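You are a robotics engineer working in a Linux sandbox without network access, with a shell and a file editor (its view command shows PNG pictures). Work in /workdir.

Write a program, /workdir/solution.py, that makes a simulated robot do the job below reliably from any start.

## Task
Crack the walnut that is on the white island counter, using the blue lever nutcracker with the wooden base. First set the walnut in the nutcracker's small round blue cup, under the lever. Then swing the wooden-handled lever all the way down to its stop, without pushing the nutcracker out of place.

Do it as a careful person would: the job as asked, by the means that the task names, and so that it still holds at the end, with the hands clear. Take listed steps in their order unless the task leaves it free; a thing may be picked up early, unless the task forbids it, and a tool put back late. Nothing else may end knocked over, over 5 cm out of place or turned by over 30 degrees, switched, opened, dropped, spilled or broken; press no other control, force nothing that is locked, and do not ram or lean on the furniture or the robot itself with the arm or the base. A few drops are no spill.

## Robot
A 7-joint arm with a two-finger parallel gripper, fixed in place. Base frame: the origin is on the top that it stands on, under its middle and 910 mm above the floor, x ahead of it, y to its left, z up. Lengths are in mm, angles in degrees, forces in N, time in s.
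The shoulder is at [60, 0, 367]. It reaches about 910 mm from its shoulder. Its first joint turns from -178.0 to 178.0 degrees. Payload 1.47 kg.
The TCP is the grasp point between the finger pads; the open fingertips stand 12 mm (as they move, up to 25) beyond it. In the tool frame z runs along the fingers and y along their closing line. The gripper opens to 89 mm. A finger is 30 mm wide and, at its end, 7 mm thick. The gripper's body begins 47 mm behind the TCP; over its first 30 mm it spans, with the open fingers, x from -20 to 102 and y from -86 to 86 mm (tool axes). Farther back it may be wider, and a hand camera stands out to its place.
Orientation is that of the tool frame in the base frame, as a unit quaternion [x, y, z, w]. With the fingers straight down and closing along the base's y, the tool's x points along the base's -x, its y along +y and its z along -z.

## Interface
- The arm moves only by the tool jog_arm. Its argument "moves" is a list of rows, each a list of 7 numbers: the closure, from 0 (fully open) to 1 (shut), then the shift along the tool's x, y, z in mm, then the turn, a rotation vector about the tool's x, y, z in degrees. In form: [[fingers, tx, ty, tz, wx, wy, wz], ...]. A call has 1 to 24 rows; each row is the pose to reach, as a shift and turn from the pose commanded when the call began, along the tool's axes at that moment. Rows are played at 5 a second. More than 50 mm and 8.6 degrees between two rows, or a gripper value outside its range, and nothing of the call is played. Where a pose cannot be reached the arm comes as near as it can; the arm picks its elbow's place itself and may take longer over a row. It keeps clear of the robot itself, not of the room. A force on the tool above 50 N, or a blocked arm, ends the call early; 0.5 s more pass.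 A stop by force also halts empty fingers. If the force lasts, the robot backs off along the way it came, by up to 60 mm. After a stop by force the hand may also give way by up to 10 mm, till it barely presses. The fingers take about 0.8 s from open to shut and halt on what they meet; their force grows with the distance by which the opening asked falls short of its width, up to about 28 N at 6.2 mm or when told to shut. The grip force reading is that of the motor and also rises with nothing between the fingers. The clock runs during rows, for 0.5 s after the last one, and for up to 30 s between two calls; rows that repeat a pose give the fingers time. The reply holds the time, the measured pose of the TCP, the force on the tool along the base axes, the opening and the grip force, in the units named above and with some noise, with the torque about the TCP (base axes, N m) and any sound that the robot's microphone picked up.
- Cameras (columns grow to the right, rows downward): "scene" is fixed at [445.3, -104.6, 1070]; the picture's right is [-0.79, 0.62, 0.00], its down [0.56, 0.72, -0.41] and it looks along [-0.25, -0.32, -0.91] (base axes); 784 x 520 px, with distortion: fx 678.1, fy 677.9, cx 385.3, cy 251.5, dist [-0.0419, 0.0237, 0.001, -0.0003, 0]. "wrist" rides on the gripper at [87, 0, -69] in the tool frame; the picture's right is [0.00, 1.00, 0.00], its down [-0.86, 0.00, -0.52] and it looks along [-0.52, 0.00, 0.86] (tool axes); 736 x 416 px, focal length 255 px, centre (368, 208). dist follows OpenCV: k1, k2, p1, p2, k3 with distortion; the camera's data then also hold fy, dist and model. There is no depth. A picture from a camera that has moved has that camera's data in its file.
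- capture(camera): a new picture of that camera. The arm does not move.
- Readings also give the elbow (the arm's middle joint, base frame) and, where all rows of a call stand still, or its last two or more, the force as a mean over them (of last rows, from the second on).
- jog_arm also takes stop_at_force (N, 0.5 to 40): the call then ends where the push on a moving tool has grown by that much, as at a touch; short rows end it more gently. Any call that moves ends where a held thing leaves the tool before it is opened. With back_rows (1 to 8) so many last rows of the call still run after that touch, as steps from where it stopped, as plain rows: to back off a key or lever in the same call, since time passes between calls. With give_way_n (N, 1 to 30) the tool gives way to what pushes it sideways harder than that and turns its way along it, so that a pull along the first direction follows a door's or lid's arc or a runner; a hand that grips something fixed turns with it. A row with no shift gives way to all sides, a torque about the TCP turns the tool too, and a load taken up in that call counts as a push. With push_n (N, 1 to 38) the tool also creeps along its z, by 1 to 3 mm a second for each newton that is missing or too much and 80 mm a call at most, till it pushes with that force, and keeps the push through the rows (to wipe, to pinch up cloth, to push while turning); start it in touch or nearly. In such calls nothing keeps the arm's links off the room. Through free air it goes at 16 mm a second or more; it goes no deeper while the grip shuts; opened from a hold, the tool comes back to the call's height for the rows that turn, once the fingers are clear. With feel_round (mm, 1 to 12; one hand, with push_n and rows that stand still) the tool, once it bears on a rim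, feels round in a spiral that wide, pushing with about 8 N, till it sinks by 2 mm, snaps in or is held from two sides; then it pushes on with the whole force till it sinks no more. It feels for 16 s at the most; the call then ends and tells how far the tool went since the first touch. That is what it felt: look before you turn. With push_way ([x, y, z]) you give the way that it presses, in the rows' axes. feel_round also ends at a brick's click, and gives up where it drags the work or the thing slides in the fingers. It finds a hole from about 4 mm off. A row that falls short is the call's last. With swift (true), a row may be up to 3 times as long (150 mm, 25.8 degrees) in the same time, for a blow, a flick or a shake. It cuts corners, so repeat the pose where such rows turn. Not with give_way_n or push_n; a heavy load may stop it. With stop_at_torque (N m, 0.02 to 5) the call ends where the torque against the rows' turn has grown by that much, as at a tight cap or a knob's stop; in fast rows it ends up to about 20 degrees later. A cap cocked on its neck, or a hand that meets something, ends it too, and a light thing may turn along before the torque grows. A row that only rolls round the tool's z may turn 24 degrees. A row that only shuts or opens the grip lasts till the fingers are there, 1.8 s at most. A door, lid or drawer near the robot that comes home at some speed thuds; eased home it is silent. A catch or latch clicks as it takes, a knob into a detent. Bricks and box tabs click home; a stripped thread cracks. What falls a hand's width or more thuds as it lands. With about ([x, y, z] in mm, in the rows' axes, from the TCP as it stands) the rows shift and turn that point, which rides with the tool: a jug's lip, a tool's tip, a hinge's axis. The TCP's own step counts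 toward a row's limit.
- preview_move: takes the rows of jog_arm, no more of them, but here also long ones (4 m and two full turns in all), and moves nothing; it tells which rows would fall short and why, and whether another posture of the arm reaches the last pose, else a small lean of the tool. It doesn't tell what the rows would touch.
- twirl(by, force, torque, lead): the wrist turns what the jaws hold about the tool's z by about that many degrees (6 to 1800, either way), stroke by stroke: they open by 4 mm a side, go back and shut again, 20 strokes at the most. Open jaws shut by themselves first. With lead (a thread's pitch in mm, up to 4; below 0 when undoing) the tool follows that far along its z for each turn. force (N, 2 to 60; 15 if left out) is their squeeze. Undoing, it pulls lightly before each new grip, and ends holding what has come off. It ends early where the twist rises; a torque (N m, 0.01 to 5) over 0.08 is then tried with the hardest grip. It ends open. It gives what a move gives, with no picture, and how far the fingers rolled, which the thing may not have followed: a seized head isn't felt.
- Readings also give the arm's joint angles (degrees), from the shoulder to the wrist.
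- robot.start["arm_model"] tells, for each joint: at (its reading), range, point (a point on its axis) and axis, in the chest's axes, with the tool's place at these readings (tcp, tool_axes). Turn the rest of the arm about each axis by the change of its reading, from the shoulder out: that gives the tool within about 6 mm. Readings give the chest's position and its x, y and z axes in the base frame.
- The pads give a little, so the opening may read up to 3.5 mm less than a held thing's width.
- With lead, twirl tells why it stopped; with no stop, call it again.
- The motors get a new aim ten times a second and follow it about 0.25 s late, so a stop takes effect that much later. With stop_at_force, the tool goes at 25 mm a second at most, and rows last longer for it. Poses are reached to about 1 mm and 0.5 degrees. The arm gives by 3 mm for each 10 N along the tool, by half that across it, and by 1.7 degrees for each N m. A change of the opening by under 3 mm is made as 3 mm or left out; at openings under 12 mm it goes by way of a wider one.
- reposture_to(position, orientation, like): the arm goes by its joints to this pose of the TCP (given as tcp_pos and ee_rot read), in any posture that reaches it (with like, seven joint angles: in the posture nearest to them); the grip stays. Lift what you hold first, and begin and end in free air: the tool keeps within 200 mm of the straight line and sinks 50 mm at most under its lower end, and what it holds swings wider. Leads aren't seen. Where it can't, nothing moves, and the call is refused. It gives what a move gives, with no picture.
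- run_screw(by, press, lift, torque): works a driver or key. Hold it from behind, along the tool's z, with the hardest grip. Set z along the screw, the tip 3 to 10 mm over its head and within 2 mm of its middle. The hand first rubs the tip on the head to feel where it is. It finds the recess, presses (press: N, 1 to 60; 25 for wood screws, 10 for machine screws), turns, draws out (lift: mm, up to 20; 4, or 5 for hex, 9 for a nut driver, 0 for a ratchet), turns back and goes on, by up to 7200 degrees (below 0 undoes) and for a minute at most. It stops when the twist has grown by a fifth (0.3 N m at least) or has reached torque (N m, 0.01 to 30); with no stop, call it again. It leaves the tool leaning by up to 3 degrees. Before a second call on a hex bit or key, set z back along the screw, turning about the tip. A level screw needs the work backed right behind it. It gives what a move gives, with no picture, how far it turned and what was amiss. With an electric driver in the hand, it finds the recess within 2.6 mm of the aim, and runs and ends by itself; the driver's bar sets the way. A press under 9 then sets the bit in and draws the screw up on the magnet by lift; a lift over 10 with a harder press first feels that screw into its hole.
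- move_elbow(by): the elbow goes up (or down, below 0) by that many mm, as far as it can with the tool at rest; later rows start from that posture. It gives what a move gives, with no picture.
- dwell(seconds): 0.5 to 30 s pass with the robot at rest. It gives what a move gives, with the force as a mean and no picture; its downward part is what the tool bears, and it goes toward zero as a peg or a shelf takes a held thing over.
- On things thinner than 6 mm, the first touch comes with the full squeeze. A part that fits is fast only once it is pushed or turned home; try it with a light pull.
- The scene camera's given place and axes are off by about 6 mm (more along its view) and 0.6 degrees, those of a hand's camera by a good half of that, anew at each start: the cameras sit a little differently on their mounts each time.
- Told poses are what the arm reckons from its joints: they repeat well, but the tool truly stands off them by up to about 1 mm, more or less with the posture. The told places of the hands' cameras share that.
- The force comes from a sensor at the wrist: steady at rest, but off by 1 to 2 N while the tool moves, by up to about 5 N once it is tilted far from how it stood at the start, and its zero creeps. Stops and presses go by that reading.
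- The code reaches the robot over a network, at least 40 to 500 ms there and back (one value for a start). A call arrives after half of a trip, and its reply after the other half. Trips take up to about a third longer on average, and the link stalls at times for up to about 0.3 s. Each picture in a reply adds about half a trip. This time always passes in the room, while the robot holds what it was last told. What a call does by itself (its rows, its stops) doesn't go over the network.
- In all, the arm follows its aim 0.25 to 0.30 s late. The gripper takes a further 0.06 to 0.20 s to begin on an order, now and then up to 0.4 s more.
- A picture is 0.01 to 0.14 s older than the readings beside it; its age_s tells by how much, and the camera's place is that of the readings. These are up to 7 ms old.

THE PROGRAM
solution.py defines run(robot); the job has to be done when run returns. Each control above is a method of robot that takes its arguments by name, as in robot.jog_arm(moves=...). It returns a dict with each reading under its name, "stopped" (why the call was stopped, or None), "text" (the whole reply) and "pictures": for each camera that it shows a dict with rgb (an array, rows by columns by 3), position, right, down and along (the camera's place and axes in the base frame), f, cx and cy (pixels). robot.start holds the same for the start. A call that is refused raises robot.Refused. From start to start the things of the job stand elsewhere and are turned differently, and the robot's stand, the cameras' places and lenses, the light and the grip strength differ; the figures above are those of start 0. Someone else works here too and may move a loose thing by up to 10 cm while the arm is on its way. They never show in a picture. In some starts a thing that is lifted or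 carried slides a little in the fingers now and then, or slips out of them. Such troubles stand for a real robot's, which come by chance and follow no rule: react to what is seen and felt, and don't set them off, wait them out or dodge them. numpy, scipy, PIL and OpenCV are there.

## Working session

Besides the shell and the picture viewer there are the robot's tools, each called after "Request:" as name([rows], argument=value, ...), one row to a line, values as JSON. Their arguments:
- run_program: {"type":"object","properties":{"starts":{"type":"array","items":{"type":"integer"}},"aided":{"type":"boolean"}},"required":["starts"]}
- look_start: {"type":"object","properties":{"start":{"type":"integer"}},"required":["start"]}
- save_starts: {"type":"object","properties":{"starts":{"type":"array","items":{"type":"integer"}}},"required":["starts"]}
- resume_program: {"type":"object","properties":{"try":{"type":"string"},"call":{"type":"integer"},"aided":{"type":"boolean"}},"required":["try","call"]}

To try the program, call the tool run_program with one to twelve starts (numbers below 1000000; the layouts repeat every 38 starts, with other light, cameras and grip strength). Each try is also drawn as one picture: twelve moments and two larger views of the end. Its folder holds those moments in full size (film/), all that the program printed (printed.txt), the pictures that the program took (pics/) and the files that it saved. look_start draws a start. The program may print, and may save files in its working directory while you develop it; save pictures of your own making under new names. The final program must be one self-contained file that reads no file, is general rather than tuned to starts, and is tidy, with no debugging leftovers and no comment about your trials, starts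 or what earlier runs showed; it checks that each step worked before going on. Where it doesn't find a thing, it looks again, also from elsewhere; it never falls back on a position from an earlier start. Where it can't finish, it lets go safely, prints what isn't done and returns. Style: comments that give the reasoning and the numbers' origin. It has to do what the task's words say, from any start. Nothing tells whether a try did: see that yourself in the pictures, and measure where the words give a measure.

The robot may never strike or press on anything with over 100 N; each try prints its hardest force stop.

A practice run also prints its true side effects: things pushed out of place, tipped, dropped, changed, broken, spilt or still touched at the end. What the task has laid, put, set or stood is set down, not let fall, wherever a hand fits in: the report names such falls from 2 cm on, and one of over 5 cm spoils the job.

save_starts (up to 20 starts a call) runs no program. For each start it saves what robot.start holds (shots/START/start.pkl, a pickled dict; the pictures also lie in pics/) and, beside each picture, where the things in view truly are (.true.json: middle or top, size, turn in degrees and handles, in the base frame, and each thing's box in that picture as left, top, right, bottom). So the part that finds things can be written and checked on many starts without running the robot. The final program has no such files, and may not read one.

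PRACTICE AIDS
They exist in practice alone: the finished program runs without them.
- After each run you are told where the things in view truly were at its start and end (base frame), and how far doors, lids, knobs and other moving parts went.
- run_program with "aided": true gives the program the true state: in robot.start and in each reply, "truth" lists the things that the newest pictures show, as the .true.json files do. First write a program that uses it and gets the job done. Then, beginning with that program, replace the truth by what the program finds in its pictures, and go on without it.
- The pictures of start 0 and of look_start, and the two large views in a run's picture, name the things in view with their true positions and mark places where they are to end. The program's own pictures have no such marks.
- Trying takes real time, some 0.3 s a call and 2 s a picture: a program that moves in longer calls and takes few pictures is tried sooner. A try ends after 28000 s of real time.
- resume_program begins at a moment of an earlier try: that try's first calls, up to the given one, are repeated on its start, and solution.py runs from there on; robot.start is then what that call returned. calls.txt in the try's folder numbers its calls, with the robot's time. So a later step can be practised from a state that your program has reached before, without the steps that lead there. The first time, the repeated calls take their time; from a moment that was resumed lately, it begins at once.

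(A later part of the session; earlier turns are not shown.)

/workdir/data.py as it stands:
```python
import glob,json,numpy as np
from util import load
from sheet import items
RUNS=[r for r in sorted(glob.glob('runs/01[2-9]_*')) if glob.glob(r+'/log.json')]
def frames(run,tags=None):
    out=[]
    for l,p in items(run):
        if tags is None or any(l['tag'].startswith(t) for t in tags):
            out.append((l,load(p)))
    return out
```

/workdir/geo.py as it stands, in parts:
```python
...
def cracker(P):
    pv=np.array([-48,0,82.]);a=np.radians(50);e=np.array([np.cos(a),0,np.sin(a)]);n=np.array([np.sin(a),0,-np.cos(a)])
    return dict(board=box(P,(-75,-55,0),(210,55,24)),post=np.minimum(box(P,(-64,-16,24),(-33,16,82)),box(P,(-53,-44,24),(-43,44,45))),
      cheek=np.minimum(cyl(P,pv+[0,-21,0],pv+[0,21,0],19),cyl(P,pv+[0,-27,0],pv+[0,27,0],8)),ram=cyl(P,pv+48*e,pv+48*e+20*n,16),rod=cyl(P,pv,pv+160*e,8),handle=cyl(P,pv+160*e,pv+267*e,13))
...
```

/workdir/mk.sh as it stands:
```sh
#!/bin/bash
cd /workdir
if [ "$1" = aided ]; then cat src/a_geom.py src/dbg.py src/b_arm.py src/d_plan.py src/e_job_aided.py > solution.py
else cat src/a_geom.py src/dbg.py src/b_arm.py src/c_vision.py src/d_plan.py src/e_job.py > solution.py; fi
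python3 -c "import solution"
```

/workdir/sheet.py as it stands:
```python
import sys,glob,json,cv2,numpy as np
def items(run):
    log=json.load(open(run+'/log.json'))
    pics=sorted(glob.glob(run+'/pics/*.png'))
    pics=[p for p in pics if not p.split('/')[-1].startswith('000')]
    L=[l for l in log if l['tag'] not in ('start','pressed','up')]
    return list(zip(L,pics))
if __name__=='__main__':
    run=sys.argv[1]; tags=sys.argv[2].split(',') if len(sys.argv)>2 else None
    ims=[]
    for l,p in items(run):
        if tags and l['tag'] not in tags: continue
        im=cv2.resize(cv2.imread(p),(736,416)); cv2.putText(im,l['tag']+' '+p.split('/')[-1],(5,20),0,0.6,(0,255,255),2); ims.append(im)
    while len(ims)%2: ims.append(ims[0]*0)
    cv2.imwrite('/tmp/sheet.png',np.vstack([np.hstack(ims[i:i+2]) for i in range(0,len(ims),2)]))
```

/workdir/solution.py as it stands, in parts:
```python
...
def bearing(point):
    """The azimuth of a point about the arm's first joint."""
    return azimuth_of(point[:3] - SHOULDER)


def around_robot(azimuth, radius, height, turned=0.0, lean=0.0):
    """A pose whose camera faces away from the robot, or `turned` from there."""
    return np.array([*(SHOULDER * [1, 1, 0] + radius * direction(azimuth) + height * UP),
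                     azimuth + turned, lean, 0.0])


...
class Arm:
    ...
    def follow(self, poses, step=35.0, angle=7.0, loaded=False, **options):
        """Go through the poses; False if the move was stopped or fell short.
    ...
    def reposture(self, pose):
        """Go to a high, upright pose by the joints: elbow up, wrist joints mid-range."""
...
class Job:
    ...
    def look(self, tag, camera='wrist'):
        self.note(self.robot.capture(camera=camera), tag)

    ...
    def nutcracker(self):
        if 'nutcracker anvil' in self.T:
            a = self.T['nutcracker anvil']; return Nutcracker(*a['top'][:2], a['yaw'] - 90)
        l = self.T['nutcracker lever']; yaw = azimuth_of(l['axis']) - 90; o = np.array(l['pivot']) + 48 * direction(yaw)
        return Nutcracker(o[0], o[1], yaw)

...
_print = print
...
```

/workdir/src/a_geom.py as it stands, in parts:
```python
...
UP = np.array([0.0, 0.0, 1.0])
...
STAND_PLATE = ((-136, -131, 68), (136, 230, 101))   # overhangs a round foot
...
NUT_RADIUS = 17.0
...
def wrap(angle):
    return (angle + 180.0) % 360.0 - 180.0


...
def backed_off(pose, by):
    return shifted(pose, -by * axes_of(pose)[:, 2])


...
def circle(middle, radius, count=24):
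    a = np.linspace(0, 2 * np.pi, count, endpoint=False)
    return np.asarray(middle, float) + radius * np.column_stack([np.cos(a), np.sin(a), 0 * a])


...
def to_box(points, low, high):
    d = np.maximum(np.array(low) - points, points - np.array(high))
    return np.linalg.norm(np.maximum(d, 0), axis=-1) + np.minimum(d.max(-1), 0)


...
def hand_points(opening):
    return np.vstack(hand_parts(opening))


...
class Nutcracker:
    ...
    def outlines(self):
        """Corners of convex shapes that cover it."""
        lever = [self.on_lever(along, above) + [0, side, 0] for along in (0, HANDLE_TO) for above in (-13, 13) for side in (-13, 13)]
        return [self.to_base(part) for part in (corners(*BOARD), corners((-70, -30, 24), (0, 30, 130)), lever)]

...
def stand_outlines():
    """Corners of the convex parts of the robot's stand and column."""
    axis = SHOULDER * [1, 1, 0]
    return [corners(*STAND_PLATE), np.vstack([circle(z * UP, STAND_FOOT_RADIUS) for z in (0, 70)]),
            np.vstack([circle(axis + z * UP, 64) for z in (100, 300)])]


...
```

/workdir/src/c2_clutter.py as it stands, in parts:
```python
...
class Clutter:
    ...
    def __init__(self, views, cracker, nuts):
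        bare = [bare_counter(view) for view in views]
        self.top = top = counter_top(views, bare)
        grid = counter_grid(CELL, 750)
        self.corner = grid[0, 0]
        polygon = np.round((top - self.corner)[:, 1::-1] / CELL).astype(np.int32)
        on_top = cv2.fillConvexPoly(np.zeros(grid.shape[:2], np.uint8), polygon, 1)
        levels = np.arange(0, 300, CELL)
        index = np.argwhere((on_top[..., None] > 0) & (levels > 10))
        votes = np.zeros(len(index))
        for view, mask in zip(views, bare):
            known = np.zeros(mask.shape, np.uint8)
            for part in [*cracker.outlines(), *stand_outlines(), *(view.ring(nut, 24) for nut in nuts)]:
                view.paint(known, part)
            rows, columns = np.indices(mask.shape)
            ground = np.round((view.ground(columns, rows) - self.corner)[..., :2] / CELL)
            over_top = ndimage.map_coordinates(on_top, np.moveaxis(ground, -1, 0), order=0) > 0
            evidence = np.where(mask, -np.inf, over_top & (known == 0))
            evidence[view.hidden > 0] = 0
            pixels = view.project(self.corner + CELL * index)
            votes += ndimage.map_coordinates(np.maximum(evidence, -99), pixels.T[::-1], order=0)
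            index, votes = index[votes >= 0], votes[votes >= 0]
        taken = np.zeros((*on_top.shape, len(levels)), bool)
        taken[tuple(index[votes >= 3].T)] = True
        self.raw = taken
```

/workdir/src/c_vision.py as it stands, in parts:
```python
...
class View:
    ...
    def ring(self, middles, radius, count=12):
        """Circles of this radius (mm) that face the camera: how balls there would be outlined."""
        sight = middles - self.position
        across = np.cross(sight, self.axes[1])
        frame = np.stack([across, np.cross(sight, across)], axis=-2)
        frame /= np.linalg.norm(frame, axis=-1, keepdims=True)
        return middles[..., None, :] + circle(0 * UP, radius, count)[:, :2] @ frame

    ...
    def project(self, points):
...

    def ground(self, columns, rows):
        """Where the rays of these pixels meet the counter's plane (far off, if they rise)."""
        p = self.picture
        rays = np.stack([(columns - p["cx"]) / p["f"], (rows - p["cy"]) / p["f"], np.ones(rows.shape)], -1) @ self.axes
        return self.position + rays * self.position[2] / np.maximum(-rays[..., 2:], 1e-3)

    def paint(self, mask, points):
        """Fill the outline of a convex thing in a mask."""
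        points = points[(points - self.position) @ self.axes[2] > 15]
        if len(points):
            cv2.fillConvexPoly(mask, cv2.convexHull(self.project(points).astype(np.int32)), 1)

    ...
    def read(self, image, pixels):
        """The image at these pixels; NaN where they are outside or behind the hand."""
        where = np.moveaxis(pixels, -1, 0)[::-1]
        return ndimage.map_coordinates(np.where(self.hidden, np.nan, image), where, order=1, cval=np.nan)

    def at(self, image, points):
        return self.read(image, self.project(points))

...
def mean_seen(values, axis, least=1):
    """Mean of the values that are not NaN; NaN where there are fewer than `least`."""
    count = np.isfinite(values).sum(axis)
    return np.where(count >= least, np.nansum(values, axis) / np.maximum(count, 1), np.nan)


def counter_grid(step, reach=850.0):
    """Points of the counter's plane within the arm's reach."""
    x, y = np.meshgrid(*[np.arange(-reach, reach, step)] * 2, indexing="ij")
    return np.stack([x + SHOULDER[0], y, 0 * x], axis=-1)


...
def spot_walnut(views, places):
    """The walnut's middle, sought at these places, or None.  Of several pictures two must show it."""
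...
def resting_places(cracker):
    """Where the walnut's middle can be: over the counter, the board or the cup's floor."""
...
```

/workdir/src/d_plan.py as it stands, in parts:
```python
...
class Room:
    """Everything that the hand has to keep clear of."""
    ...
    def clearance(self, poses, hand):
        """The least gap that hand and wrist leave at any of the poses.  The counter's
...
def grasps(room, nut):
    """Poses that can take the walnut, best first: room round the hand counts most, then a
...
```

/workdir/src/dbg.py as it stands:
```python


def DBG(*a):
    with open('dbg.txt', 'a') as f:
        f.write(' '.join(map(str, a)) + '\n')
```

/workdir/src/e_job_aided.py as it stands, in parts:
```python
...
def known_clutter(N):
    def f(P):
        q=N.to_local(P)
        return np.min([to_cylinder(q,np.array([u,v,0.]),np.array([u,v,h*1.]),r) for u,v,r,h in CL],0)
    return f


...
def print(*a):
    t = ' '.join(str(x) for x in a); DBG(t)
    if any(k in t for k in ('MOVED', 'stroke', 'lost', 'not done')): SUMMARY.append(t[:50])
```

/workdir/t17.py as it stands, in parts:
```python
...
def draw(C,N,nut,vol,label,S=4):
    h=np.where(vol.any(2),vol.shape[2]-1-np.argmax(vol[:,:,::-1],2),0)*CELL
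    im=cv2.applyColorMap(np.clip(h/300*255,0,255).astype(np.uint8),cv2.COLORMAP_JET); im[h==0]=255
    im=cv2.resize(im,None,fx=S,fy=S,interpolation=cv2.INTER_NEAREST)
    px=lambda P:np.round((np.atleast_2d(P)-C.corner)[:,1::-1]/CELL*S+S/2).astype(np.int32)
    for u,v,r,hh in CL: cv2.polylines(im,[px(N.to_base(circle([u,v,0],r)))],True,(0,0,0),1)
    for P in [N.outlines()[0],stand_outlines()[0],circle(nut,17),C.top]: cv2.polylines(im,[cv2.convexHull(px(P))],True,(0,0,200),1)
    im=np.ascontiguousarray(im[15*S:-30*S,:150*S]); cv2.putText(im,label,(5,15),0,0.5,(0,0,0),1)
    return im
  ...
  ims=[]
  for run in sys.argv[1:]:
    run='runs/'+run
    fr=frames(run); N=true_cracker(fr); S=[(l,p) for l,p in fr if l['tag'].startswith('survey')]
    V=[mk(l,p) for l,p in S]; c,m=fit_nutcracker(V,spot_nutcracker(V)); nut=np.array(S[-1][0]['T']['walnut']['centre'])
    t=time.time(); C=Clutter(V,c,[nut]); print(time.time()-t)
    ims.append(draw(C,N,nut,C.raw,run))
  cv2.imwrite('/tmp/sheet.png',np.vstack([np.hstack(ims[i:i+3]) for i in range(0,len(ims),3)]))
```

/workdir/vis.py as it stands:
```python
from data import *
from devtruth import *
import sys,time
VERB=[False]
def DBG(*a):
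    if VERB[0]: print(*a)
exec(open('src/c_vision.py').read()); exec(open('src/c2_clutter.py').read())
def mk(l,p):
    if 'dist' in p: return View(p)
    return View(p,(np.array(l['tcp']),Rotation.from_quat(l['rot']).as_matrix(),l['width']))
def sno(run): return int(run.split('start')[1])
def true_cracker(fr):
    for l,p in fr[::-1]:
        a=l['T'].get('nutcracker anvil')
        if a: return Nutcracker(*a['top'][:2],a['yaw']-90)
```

View /tmp/sheet.png

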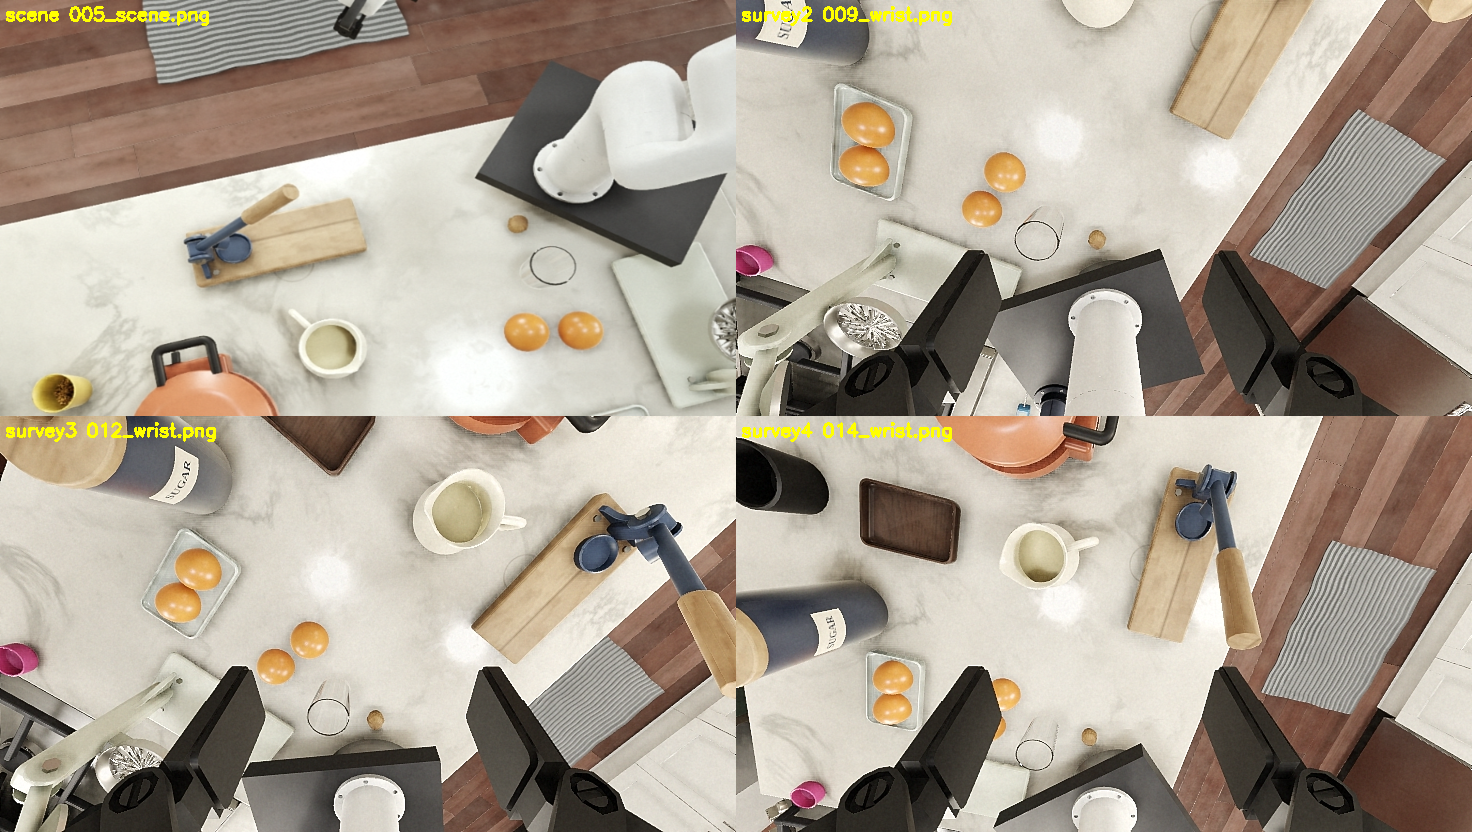

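```bash
cd /workdir && ./mk.sh aided && cat >> solution.py <<'E'

def run(robot):
    job = Job(robot); arm = job.arm
    al = bearing(job.nutcracker().origin) if any('nutcracker' in k for k in job.T) else bearing(arm.pose)
    arm.reposture(around_robot(bearing(arm.pose), 400, 420))
    V = [(-40,370,370,0,15),(-15,430,400,0,15),(15,430,400,0,15),(40,370,370,0,15),(60,370,400,0,15),
         (55,330,400,-90,0),(20,330,400,-90,0),
         (55,280,380,-160,10),(25,280,380,-160,10),(-5,280,380,-160,10),(-35,280,380,-160,10),
         (-30,330,400,0,0),(-20,330,400,90,0),(15,330,400,90,0)]
    for i,(a,r,z,t,lean) in enumerate(V):
        ok = arm.follow([around_robot(al+a,r,z,t,lean)]); job.look('survey%d'%i)
        _print(i,ok,[round(j) for j in arm.reply['joint angles']],end=';') if not ok else None
        if i==0: job.look('scene','scene')
    arm.follow([around_robot(al,400,420)]); _print(arm.reposture(arm.pose), arm.reply['clock'])
E
```

```text
(no output)
```

Request:
run_program(starts=[20], aided=true)

```text
start 20: the program ran to its end; ended at 59 s after 32 calls; force stops 0; side effects: nutcracker lever was not taken as far as it goes; picture: runs/020_start20/film.png
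truly, at the start (base frame, mm): walnut middle [165.0, -42.0, 15.0], turned 93.0 degrees; nutcracker anvil top [481.0, -438.0, 32.0], turned -135.0 degrees; nutcracker lever middle [442.0, -399.0, 204.0], turned to -0.0 degrees (shut 0.0, open 55.0); batter jug middle [554.0, -224.0, 63.0], turned -105.0 degrees
truly, at the end (base frame, mm): walnut middle [165.0, -42.0, 15.0], turned 93.0 degrees; nutcracker anvil top [481.0, -438.0, 32.0], turned -135.0 degrees; nutcracker lever middle [442.0, -399.0, 204.0], turned to -0.0 degrees (shut 0.0, open 55.0); nutcracker middle [433.0, -391.0, 51.0], turned -135.0 degrees; batter jug middle [554.0, -224.0, 63.0], turned -105.0 degrees
truly, parts that move: nutcracker lever turns from 0 (shut) to 55 (open) degrees: -0 at the start, -0 to -0 on the way, -0 at the end; citrus press lever turns from 0 (shut) to 55 (open) degrees: -0 at the start, -0 to -0 on the way, -0 at the end
True 59.0
```

Request:
run_program(starts=[4,12,16,10,21], aided=true)

```text
start 4: the program ran to its end; ended at 49 s after 32 calls; force stops 0; side effects: nutcracker lever was not taken as far as it goes; picture: runs/021_start4/film.png
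truly, at the start (base frame, mm): walnut middle [77.0, -159.0, 15.0], turned -134.0 degrees; nutcracker anvil top [30.0, -600.0, 32.0], turned 180.0 degrees; nutcracker lever middle [30.0, -544.0, 204.0], turned to -0.0 degrees (shut 0.0, open 55.0); batter jug middle [233.0, -500.0, 63.0], turned -150.0 degrees; nutcracker middle [30.0, -533.0, 51.0], turned 180.0 degrees
truly, at the end (base frame, mm): walnut middle [77.0, -159.0, 15.0], turned -134.0 degrees; nutcracker anvil top [30.0, -600.0, 32.0], turned 180.0 degrees; nutcracker lever middle [30.0, -544.0, 204.0], turned to -0.0 degrees (shut 0.0, open 55.0); nutcracker middle [30.0, -533.0, 51.0], turned 180.0 degrees; batter jug middle [233.0, -500.0, 63.0], turned -150.0 degrees
truly, parts that move: nutcracker lever turns from 0 (shut) to 55 (open) degrees: -0 at the start, -0 to -0 on the way, -0 at the end; citrus press lever turns from 0 (shut) to 55 (open) degrees: -0 at the start, -0 to -0 on the way, -0 at the end
True 49.4

start 12: the program ran to its end; ended at 44 s after 32 calls; force stops 0; side effects: nutcracker lever was not taken as far as it goes; picture: runs/021_start12/film.png
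truly, at the start (base frame, mm): walnut middle [168.0, -10.0, 15.0], turned -34.0 degrees; nutcracker anvil top [446.0, -403.0, 32.0], turned -135.0 degrees; nutcracker lever middle [406.0, -364.0, 204.0], turned to -0.0 degrees (shut 0.0, open 55.0); canister lid middle [636.0, 212.0, 202.0], turned -45.0 degrees
truly, at the end (base frame, mm): walnut middle [168.0, -10.0, 15.0], turned -34.0 degrees; nutcracker anvil top [446.0, -403.0, 32.0], turned -135.0 degrees; nutcracker lever middle [406.0, -364.0, 204.0], turned to -0.0 degrees (shut 0.0, open 55.0); nutcracker middle [398.0, -355.0, 51.0], turned -135.0 degrees; batter jug middle [518.0, -188.0, 63.0], turned -105.0 degrees
truly, parts that move: nutcracker lever turns from 0 (shut) to 55 (open) degrees: -0 at the start, -0 to -0 on the way, -0 at the end; waffle iron lid turns from 0 (shut) to 102 (open) degrees: -0 at the start, -0 to -0 on the way, -0 at the end; citrus press lever turns from 0 (shut) to 55 (open) degrees: -0 at the start, -0 to -0 on the way, -0 at the end
True 44.2

start 16: the program ran to its end; ended at 44 s after 32 calls; force stops 0; side effects: nutcracker lever was not taken as far as it goes; picture: runs/021_start16/film.png
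truly, at the start (base frame, mm): walnut middle [160.0, -21.0, 15.0], turned -79.0 degrees; nutcracker anvil top [446.0, -403.0, 32.0], turned -135.0 degrees; nutcracker lever middle [406.0, -364.0, 204.0], turned to -0.0 degrees (shut 0.0, open 55.0)
truly, at the end (base frame, mm): walnut middle [160.0, -21.0, 15.0], turned -79.0 degrees; nutcracker anvil top [446.0, -403.0, 32.0], turned -135.0 degrees; nutcracker lever middle [406.0, -364.0, 204.0], turned to -0.0 degrees (shut 0.0, open 55.0); nutcracker middle [398.0, -355.0, 51.0], turned -135.0 degrees; batter jug middle [518.0, -188.0, 63.0], turned -105.0 degrees
truly, parts that move: nutcracker lever turns from 0 (shut) to 55 (open) degrees: -0 at the start, -0 to -0 on the way, -0 at the end; waffle iron lid turns from 0 (shut) to 102 (open) degrees: -0 at the start, -0 to -0 on the way, -0 at the end; citrus press lever turns from 0 (shut) to 55 (open) degrees: -0 at the start, -0 to -0 on the way, -0 at the end
True 43.6

start 10: the program ran to its end; ended at 61 s after 32 calls; force stops 0; side effects: nutcracker lever was not taken as far as it goes; picture: runs/021_start10/film.png
truly, at the start (base frame, mm): walnut middle [175.0, -4.0, 15.0], turned -100.0 degrees; nutcracker anvil top [446.0, -403.0, 32.0], turned -135.0 degrees; nutcracker lever middle [406.0, -364.0, 204.0], turned to -0.0 degrees (shut 0.0, open 55.0); batter jug middle [518.0, -188.0, 63.0], turned -105.0 degrees; nutcracker middle [398.0, -355.0, 51.0], turned -135.0 degrees
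truly, at the end (base frame, mm): walnut middle [175.0, -4.0, 15.0], turned -100.0 degrees; nutcracker anvil top [446.0, -403.0, 32.0], turned -135.0 degrees; nutcracker lever middle [406.0, -364.0, 204.0], turned to -0.0 degrees (shut 0.0, open 55.0); nutcracker middle [398.0, -355.0, 51.0], turned -135.0 degrees; batter jug middle [518.0, -188.0, 63.0], turned -105.0 degrees
truly, parts that move: nutcracker lever turns from 0 (shut) to 55 (open) degrees: -0 at the start, -0 to -0 on the way, -0 at the end; waffle iron lid turns from 0 (shut) to 102 (open) degrees: -0 at the start, -0 to -0 on the way, -0 at the end; citrus press lever turns from 0 (shut) to 55 (open) degrees: -0 at the start, -0 to -0 on the way, -0 at the end
True 60.9

start 21: the program ran to its end; ended at 44 s after 32 calls; force stops 0; side effects: nutcracker lever was not taken as far as it goes; picture: runs/021_start21/film.png
truly, at the start (base frame, mm): walnut middle [46.0, -193.0, 15.0], turned -104.0 degrees; nutcracker anvil top [30.0, -650.0, 32.0], turned 180.0 degrees; nutcracker lever middle [30.0, -594.0, 204.0], turned to -0.0 degrees (shut 0.0, open 55.0)
truly, at the end (base frame, mm): walnut middle [46.0, -193.0, 15.0], turned -104.0 degrees; nutcracker anvil top [30.0, -650.0, 32.0], turned 180.0 degrees; nutcracker lever middle [30.0, -594.0, 204.0], turned to -0.0 degrees (shut 0.0, open 55.0); batter jug middle [233.0, -550.0, 63.0], turned -150.0 degrees; nutcracker middle [30.0, -583.0, 51.0], turned 180.0 degrees
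truly, parts that move: nutcracker lever turns from 0 (shut) to 55 (open) degrees: -0 at the start, -0 to -0 on the way, -0 at the end; citrus press lever turns from 0 (shut) to 55 (open) degrees: -0 at the start, -0 to -0 on the way, -0 at the end
True 43.9
```

```bash
cd /workdir && cut -c1-150 runs/020_start20/dbg.txt | grep -v '##'; python3 sheet.py runs/020_start20 survey4,survey5,survey6,survey7,survey8,survey9,survey12,survey13
```

```text
   repost [ 428.1        -157.4         419.9         -23.14025028    0.
    0.        ] [-23.3, -15.1, 0.1, 117.3, 0.1, 78.1, -0.2]
   at [  83.6 -368.   368.8] [-1.3  1.2 -1.2] [-86.  15.   0.] [-57, -36, -25, 144, -19, 56, 16] E -11 [0.6, -0.2, 0.1] 88.7  
   at [ 266.8 -375.7  399.5] [-0.8  0.9 -0.5] [-61.  15.   0.] [-40, -22, -19, 130, -10, 56, 8] E -3 [0.2, -0.3, 0.1] 88.7  
   at [ 427.5 -221.6  400.4] [-0.6  0.7  0.4] [-31.  15.   0.] [-24, -22, -6, 131, -3, 55, 3] E -1 [0.4, 0.4, 1.0] 88.7  
   at [428.1 -39.  369.9] [ 0.2  0.5 -0.1] [-6. 15.  0.] [-10, -33, 3, 144, 2, 53, -2] E -2 [0.5, -0.1, 0.0] 88.7  
   at [419.7  89.4 400. ] [0.5 0.7 0. ] [14. 15.  0.] [2, -34, 10, 140, 7, 59, -6] E -2 [0.4, -0.4, 0.1] 88.7  
   at [386.6  50.9 399.4] [ 0.5  0.  -0.6] [-81.   0.   0.] [-23, -33, 25, 132, 14, 78, 76] E -11 [0.4, 0.0, -0.1] 88.7  
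   at [ 355.6 -145.6  399.4] [-0.7 -0.2 -0.6] [-116.    0.    0.] [-40, -30, 11, 132, 6, 77, 85] E -2 [0.7, 0.5, -0.3] 88.7  
   at [336.9  43.4 379. ] [ 0.2  0.2 -1. ] [-151.   10.    0.] [-40, -43, 38, 135, 18, 89, 138] E -35 [0.5, -0.1, 0.3] 88.7  
   at [ 321.3 -101.2  379.8] [ 0.1 -0.2 -0.2] [-181.   10.    0.] [-56, -36, 29, 135, 12, 87, 146] E -16 [0.5, 0.4, 0.5] 88.7  
   at [ 235.  -217.6  379.6] [-0.7  0.4 -0.4] [-211.   10.    0.] [-72, -33, 18, 135, 6, 86, 153] E -6 [0.1, 0.2, 0.4] 88.7  
   at [ 102.6 -275.8  379.1] [-0.6  0.9 -0.9] [-241.   10.    0.] [-86, -31, 6, 136, 0, 85, 160] E -2 [0.2, 0.0, -0.3] 88.7  
   at [ 138.4 -319.3  399.6] [-0.7  1.1 -0.4] [-76.   0.   0.] [-46, -33, -23, 132, -12, 79, 12] E -9 [0.1, 0.1, 0.2] 88.7  
   at [ 193.3 -301.1  399.1] [-0.2  0.7 -0.9] [24.  0.  0.] [-20, -38, -35, 132, -20, 81, -69] E -24 [0.4, -0.1, 0.0] 88.7  
   at [ 342.6 -169.7  399.7] [ 0.1  0.9 -0.3] [59.  0.  0.] [-2, -32, -23, 132, -12, 78, -77] E -9 [0.3, -0.2, 0.2] 88.7  
   at [ 337.  -287.7  420.1] [-0.2  0.7  0.1] [-46.   0.   0.] [-23, -17, -20, 118, -6, 78, 5] E -2 [0.4, 0.0, 0.4] 88.7  
   repost [ 337.         -287.8         419.8         -46.13376149    0.
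    0.        ] [-42.8, -15.6, -2.9, 117.8, -0.8, 77.7, 0.8]
```

View /tmp/sheet.png

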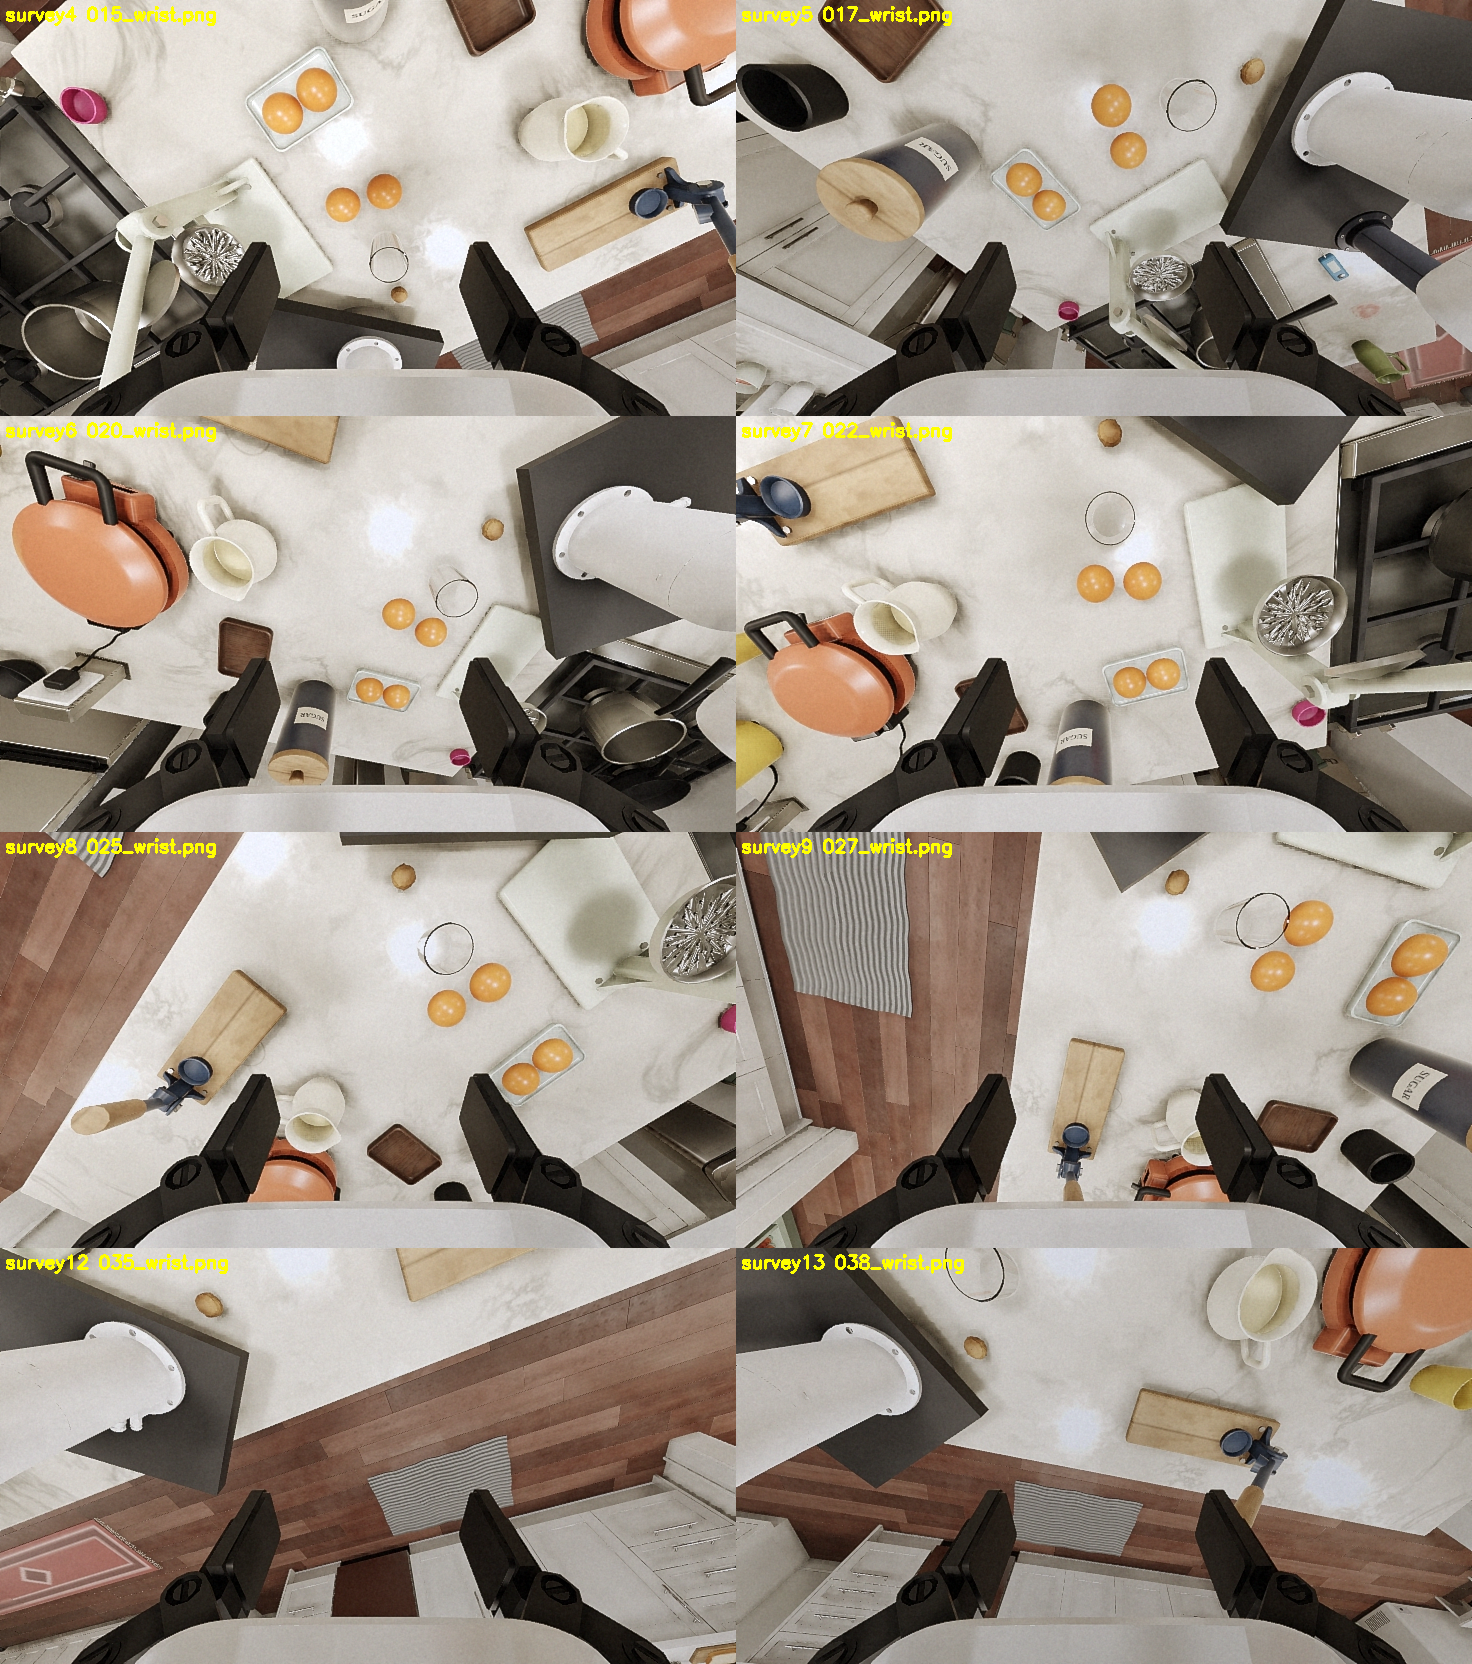

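```bash
cd /workdir && sed -i "s/runs\/01\[2-9\]_\*/runs\/0[12][0-9]_*/" data.py && python3 - <<'E'
s=open('src/c2_clutter.py').read()
s=s.replace("over_top & (known == 0))","over_top & ~ndimage.binary_dilation(known, iterations=5))")
s=s.replace("        self.raw = taken\n","        self.raw = taken; self.votes = np.zeros(taken.shape); self.votes[tuple(index.T)] = votes\n")
open('src/c2_clutter.py','w').write(s)
s=open('t17.py').read()
s=s.replace("for run in sys.argv[1:]:","for run in sys.argv[3:]:").replace("if l['tag'].startswith('survey')]","if l['tag'] in ['survey'+k for k in sys.argv[1].split(',')]]").replace("C.raw,run","C.votes>=int(sys.argv[2]),run").replace("print(time.time()-t)","print(time.time()-t,wrap(c.place-N.place).round(1),(spot_walnut(V,resting_places(c))-nut).round(1))").replace("im[15*S:-30*S,:150*S]","im[80*S:-30*S,10*S:160*S]")
open('t17.py','w').write(s)
E
python3 t17.py 0,1,2,3,4,7,8,9,10 3 020_start20 021_start12 021_start10 021_start16 021_start21 021_start4
```

```text
0.7887606620788574 [ 1.5 -1.6 -0. ] [ 1.5 -1.7  0. ]
0.7696206569671631 [-0.3  1.9  0.1] [-0.5  1.2  0. ]
0.7714998722076416 [1.2 0.3 0.1] [0.9 0.5 0. ]
0.6923153400421143 [-0.   1.7 -0. ] [-0.8  1.7  0. ]
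0.7217931747436523 [ 0.4 -2.4 -0. ] [ 0.3 -1.1  0. ]
0.7622079849243164 [-1.6 -1.2 -0.2] [-1.  -0.4  0. ]
```

View /tmp/sheet.png

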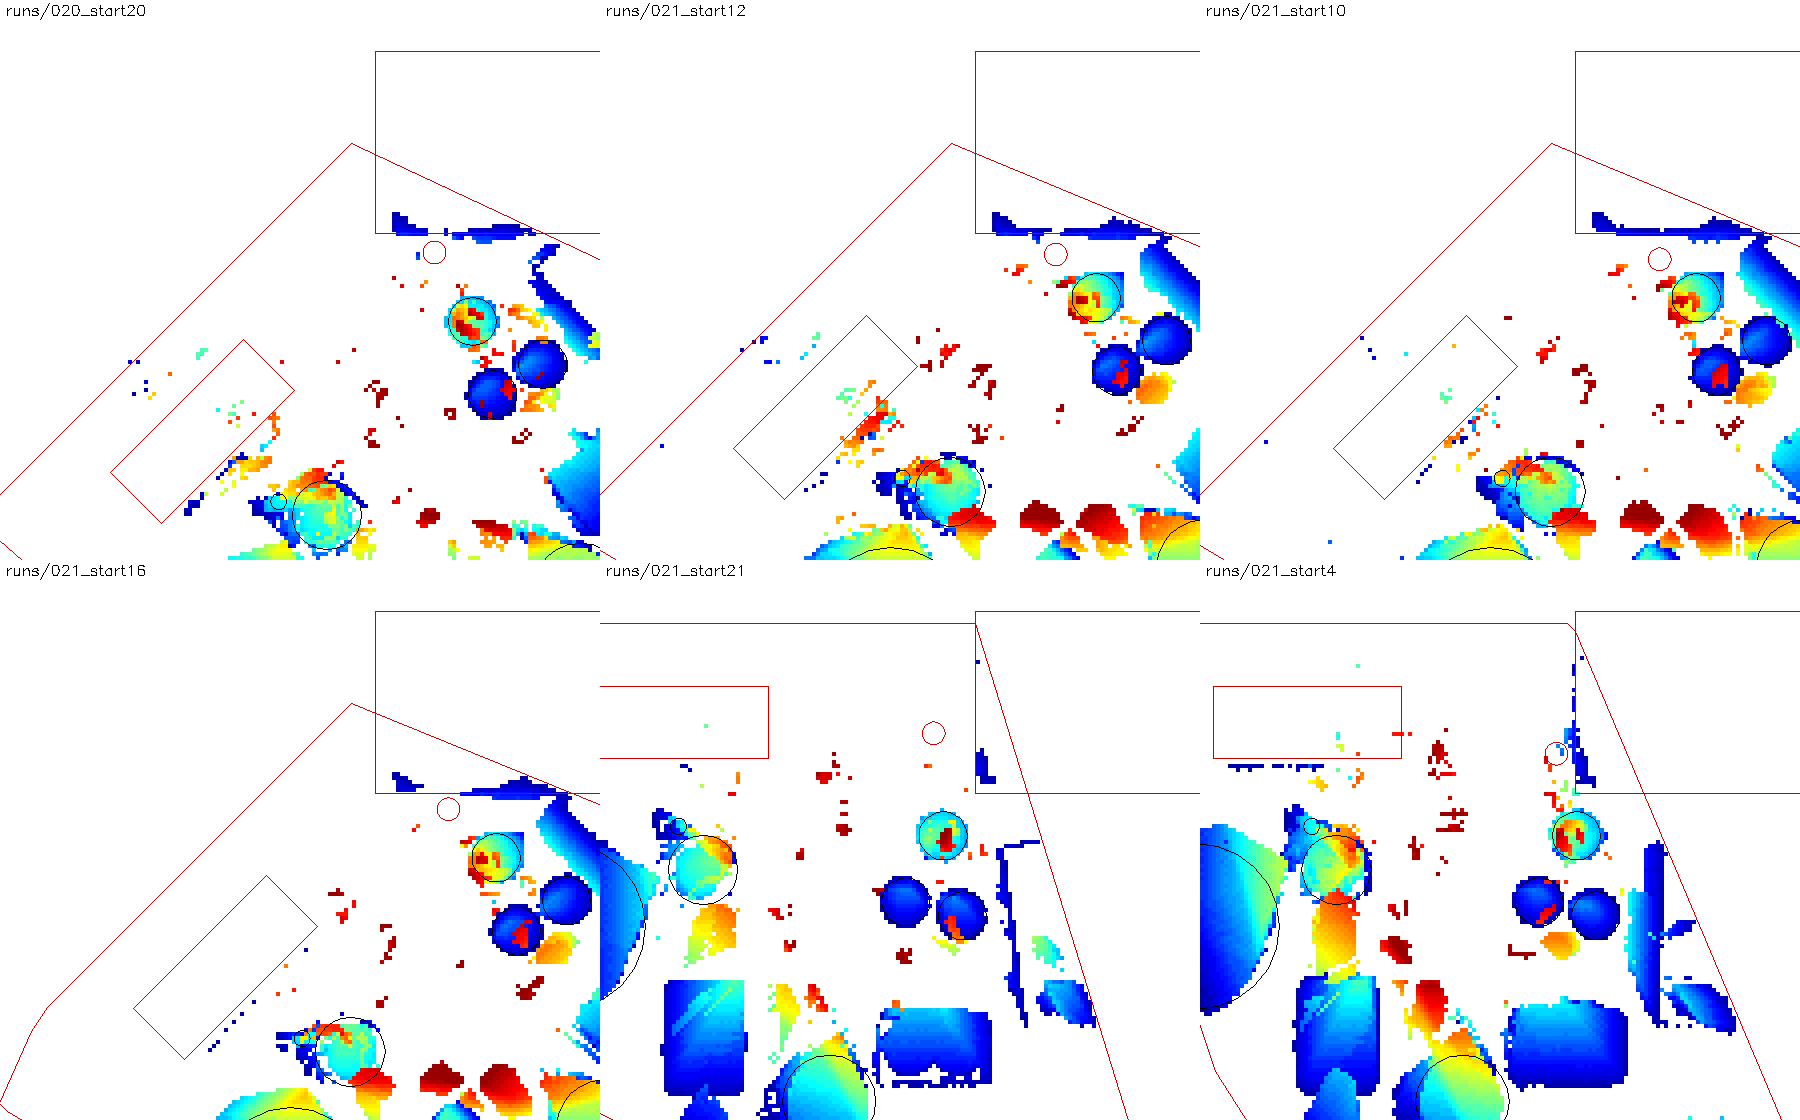

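```bash
cd /workdir && cat > src/c2_clutter.py <<'E'


# ---------------------------------------------------------------------------
# Mapping the other things on the counter
# ---------------------------------------------------------------------------

CELL = 6.0          # of the map; a drinking glass's rim shows about this wide


def bare_counter(view):
    """Pixels of wide, pale, colourless areas without edges.  The marble's veins and the
    grain change the light by under 1.8 % a pixel; outlines of glass and china by more."""
    slope = ndimage.gaussian_gradient_magnitude(view.light, 1.2)
    bare = (slope < 0.018) & (np.abs(ndimage.gaussian_filter(view.warmth, 1.5)) < 0.13) & (view.light > -0.6)
    labels, _ = ndimage.label(ndimage.binary_erosion(bare, border_value=1))
    return (labels > 0) & (np.bincount(labels.ravel())[labels] > 2000)      # a glass's mouth is smaller


def counter_top(views, bare, grid):
    """Which points of the grid are on the island: the hull of those that mostly look bare."""
    share = mean_seen(np.array([view.at(mask.astype(float), grid) for view, mask in zip(views, bare)]), 0, 2)
    labels, _ = ndimage.label(ndimage.binary_opening(share > 0.7, iterations=2))
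    cells = np.argwhere(labels == np.bincount(labels[labels > 0], minlength=1).argmax())
    return cv2.fillConvexPoly(np.zeros(labels.shape, np.uint8), cv2.convexHull(cells[:, ::-1].astype(np.int32)), 1) > 0


class Clutter:
    """The space over the counter, carved by the pictures: a cell is free if any of them shows
    bare counter through it, and taken if three or more show an unknown thing there."""

    LEVELS = 50     # 300 mm; the hand travels higher than that where it has not looked

    def __init__(self, views, cracker, nut):
        bare, grid = [bare_counter(view) for view in views], counter_grid(CELL)
        self.corner, top = grid[0, 0], counter_top(views, bare, grid)

        # Shadows have edges too: the stand's reaches 25 mm out, the walnut's 15 mm.
        lit = (to_box(grid + STAND_PLATE[0][2] * UP, *STAND_PLATE) > 25) & (np.linalg.norm(grid - nut * [1, 1, 0], axis=-1) > NUT_RADIUS + 15)
        cells = np.argwhere((top & lit)[..., None] & (np.arange(self.LEVELS) >= 2))
        votes = np.zeros(len(cells))
        for view, mask in zip(views, bare):
            known = np.zeros(mask.shape, np.uint8)
            for part in [*cracker.outlines(), *stand_outlines(), view.ring(nut, NUT_RADIUS)]:
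                view.paint(known, part)
            behind = np.moveaxis((view.ground() - self.corner)[..., :2] / CELL, -1, 0)
            unknown = ndimage.map_coordinates(top, behind, order=0) & ~ndimage.binary_dilation(known, iterations=5)
            evidence = np.where(view.hidden, 0, np.where(mask, -len(views), unknown))
            votes += ndimage.map_coordinates(evidence, view.project(self.corner + CELL * cells).T[::-1], order=0)
            cells, votes = cells[votes >= 0], votes[votes >= 0]
        taken = np.zeros((*top.shape, self.LEVELS), bool)
        taken[tuple(cells[votes >= 3].T)] = True

        # Specks, and lumps that float higher than a glass's rim, are chance overlaps of
        # different things.  The rest is taken as solid down to the counter.
        labels, _ = ndimage.label(taken, np.ones((3, 3, 3)))
        real = (np.bincount(labels.ravel()) >= 40) & np.isin(np.arange(labels.max() + 1), labels[..., :int(110 / CELL)])
        solid = np.logical_or.accumulate((taken & real[labels])[..., ::-1], axis=-1)[..., ::-1]
        self.raw = solid
        self.field = CELL * ndimage.distance_transform_edt(~solid) if solid.any() else np.full(solid.shape, 1e3)

    def distance(self, points):
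        return ndimage.map_coordinates(self.field, ((points - self.corner) / CELL).T, order=1, mode="nearest")
E
python3 - <<'E'
s=open('/workdir/src/c_vision.py').read()
s=s.replace('''    def ground(self, columns, rows):
        """Where the rays of these pixels meet the counter's plane (far off, if they rise)."""
        p = self.picture
''','''    def ground(self):
        """Where each pixel's ray meets the counter's plane (far off, if it rises)."""
        p, (rows, columns) = self.picture, np.indices(self.light.shape)
''')
open('/workdir/src/c_vision.py','w').write(s)
s=open('/workdir/t17.py').read()
s=s.replace(",circle(nut,17),C.top]",",circle(nut,17)]").replace("Clutter(V,c,[nut])","Clutter(V,c,nut)").replace("C.votes>=int(sys.argv[2])","C.raw").replace("im[80*S:-30*S,10*S:160*S]","im[95*S:-35*S,20*S:180*S]")
s=s.replace("    ims.append(","""    exec(open('src/d_plan.py').read()); VERB[0]=True
    t=time.time(); G=grasps(Room(c,C.distance),nut); R=Room(N,known_clutter(N)); print('  true gaps',[round(R.clearance([backed_off(g,d) for d in (0,25,55,100)],hand_points(52)),1) for g in G[:6]],time.time()-t); grasps(R,nut); VERB[0]=False
    ims.append(""")
open('/workdir/t17.py','w').write(s)
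E
python3 t17.py 0,1,2,3,4,7,8,9,10 3 020_start20 021_start12 021_start10 021_start16 021_start21 021_start4 | sed 's/np.float64//g'
```

```text
1.0720062255859375 [ 1.5 -1.6 -0. ] [ 1.5 -1.7  0. ]
grasps [(6.9, 9.8, 145, 65), (6.5, 9.5, 150, 65), (5.2, 9.8, -215, 65), (5.0, 9.5, -210, 65), (5.0, 7.4, 150, 60), (4.3, 6.5, 145, 60)]
  true gaps [(9.8), (10.5), (9.8), (10.5), (7.4), (4.4)] 0.9649295806884766
grasps [(7.5, 10.5, 150, 65), (6.9, 9.8, 145, 65), (6.0, 10.5, -210, 65), (5.2, 9.8, -215, 65), (5.0, 7.4, 150, 60), (4.3, 6.5, 145, 60)]
1.0527565479278564 [-0.3  1.9  0.1] [-0.5  1.2  0. ]
grasps [(4.9, 6.2, 135, 55), (4.3, 6.2, 130, 60), (4.3, 6.3, 135, 60), (4.3, 6.6, 125, 65), (3.9, 6.4, 130, 65), (3.6, 6.3, 135, 65)]
  true gaps [(6.3), (6.2), (6.3), (6.6), (6.3), (6.3)] 0.8904471397399902
grasps [(5.0, 6.3, 135, 55), (4.3, 6.2, 130, 60), (4.3, 6.3, 135, 60), (4.2, 6.6, 125, 65), (4.0, 6.1, 140, 60), (3.8, 6.3, 130, 65)]
1.105593204498291 [1.2 0.3 0.1] [0.9 0.5 0. ]
grasps [(-2.0, 0.0, 110, 65), (-7.4, -6.0, 110, 60)]
  true gaps [(-0.6)] 0.7449543476104736
grasps [(0.7, 1.7, 120, 55), (0.4, 1.8, 135, 55), (0.4, 1.5, 125, 55), (0.4, 1.6, 130, 55), (0.3, 2.0, 120, 60), (0.0, 2.1, 115, 65)]
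1.2065327167510986 [-0.   1.7 -0. ] [-0.8  1.7  0. ]
grasps [(10.0, 12.9, 145, 65), (8.2, 12.9, -215, 65), (6.7, 8.9, 145, 60), (6.6, 9.4, 140, 65), (5.9, 8.9, 150, 65), (5.2, 7.6, 150, 60)]
  true gaps [(12.7), (12.7), (8.9), (10.5), (9.4), (8.2)] 0.9323718547821045
grasps [(10.2, 13.1, 145, 65), (8.4, 13.1, -215, 65), (7.8, 10.5, 140, 65), (7.3, 10.3, 150, 65), (6.7, 8.9, 145, 60), (6.4, 8.8, 150, 60)]
0.9824233055114746 [ 0.4 -2.4 -0. ] [ 0.3 -1.1  0. ]
grasps [(18.9, 23.0, 125, 55), (18.8, 23.0, 130, 55), (18.6, 23.0, 135, 55), (18.5, 23.0, 140, 55), (18.4, 23.0, 145, 55), (18.2, 23.0, 150, 55)]
  true gaps [(23.0), (23.0), (23.0), (23.0), (23.0), (23.0)] 1.7080531120300293
grasps [(18.9, 23.0, 125, 55), (18.8, 23.0, 130, 55), (18.6, 23.0, 135, 55), (18.5, 23.0, 140, 55), (18.4, 23.0, 145, 55), (18.2, 23.0, 150, 55)]
1.1371991634368896 [-1.6 -1.2 -0.2] [-1.  -0.4  0. ]
grasps [(18.5, 23.0, 140, 55), (18.4, 23.0, 145, 55), (18.2, 23.0, 150, 55), (18.0, 19.4, 135, 55), (18.0, 22.8, 135, 60), (17.9, 23.6, 140, 60)]
  true gaps [(22.8), (23.0), (23.0), (19.4), (22.8), (23.6)] 1.509187936782837
grasps [(18.5, 23.0, 140, 55), (18.4, 23.0, 145, 55), (18.2, 23.0, 150, 55), (18.0, 19.4, 135, 55), (18.0, 22.8, 135, 60), (17.9, 23.6, 140, 60)]
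```

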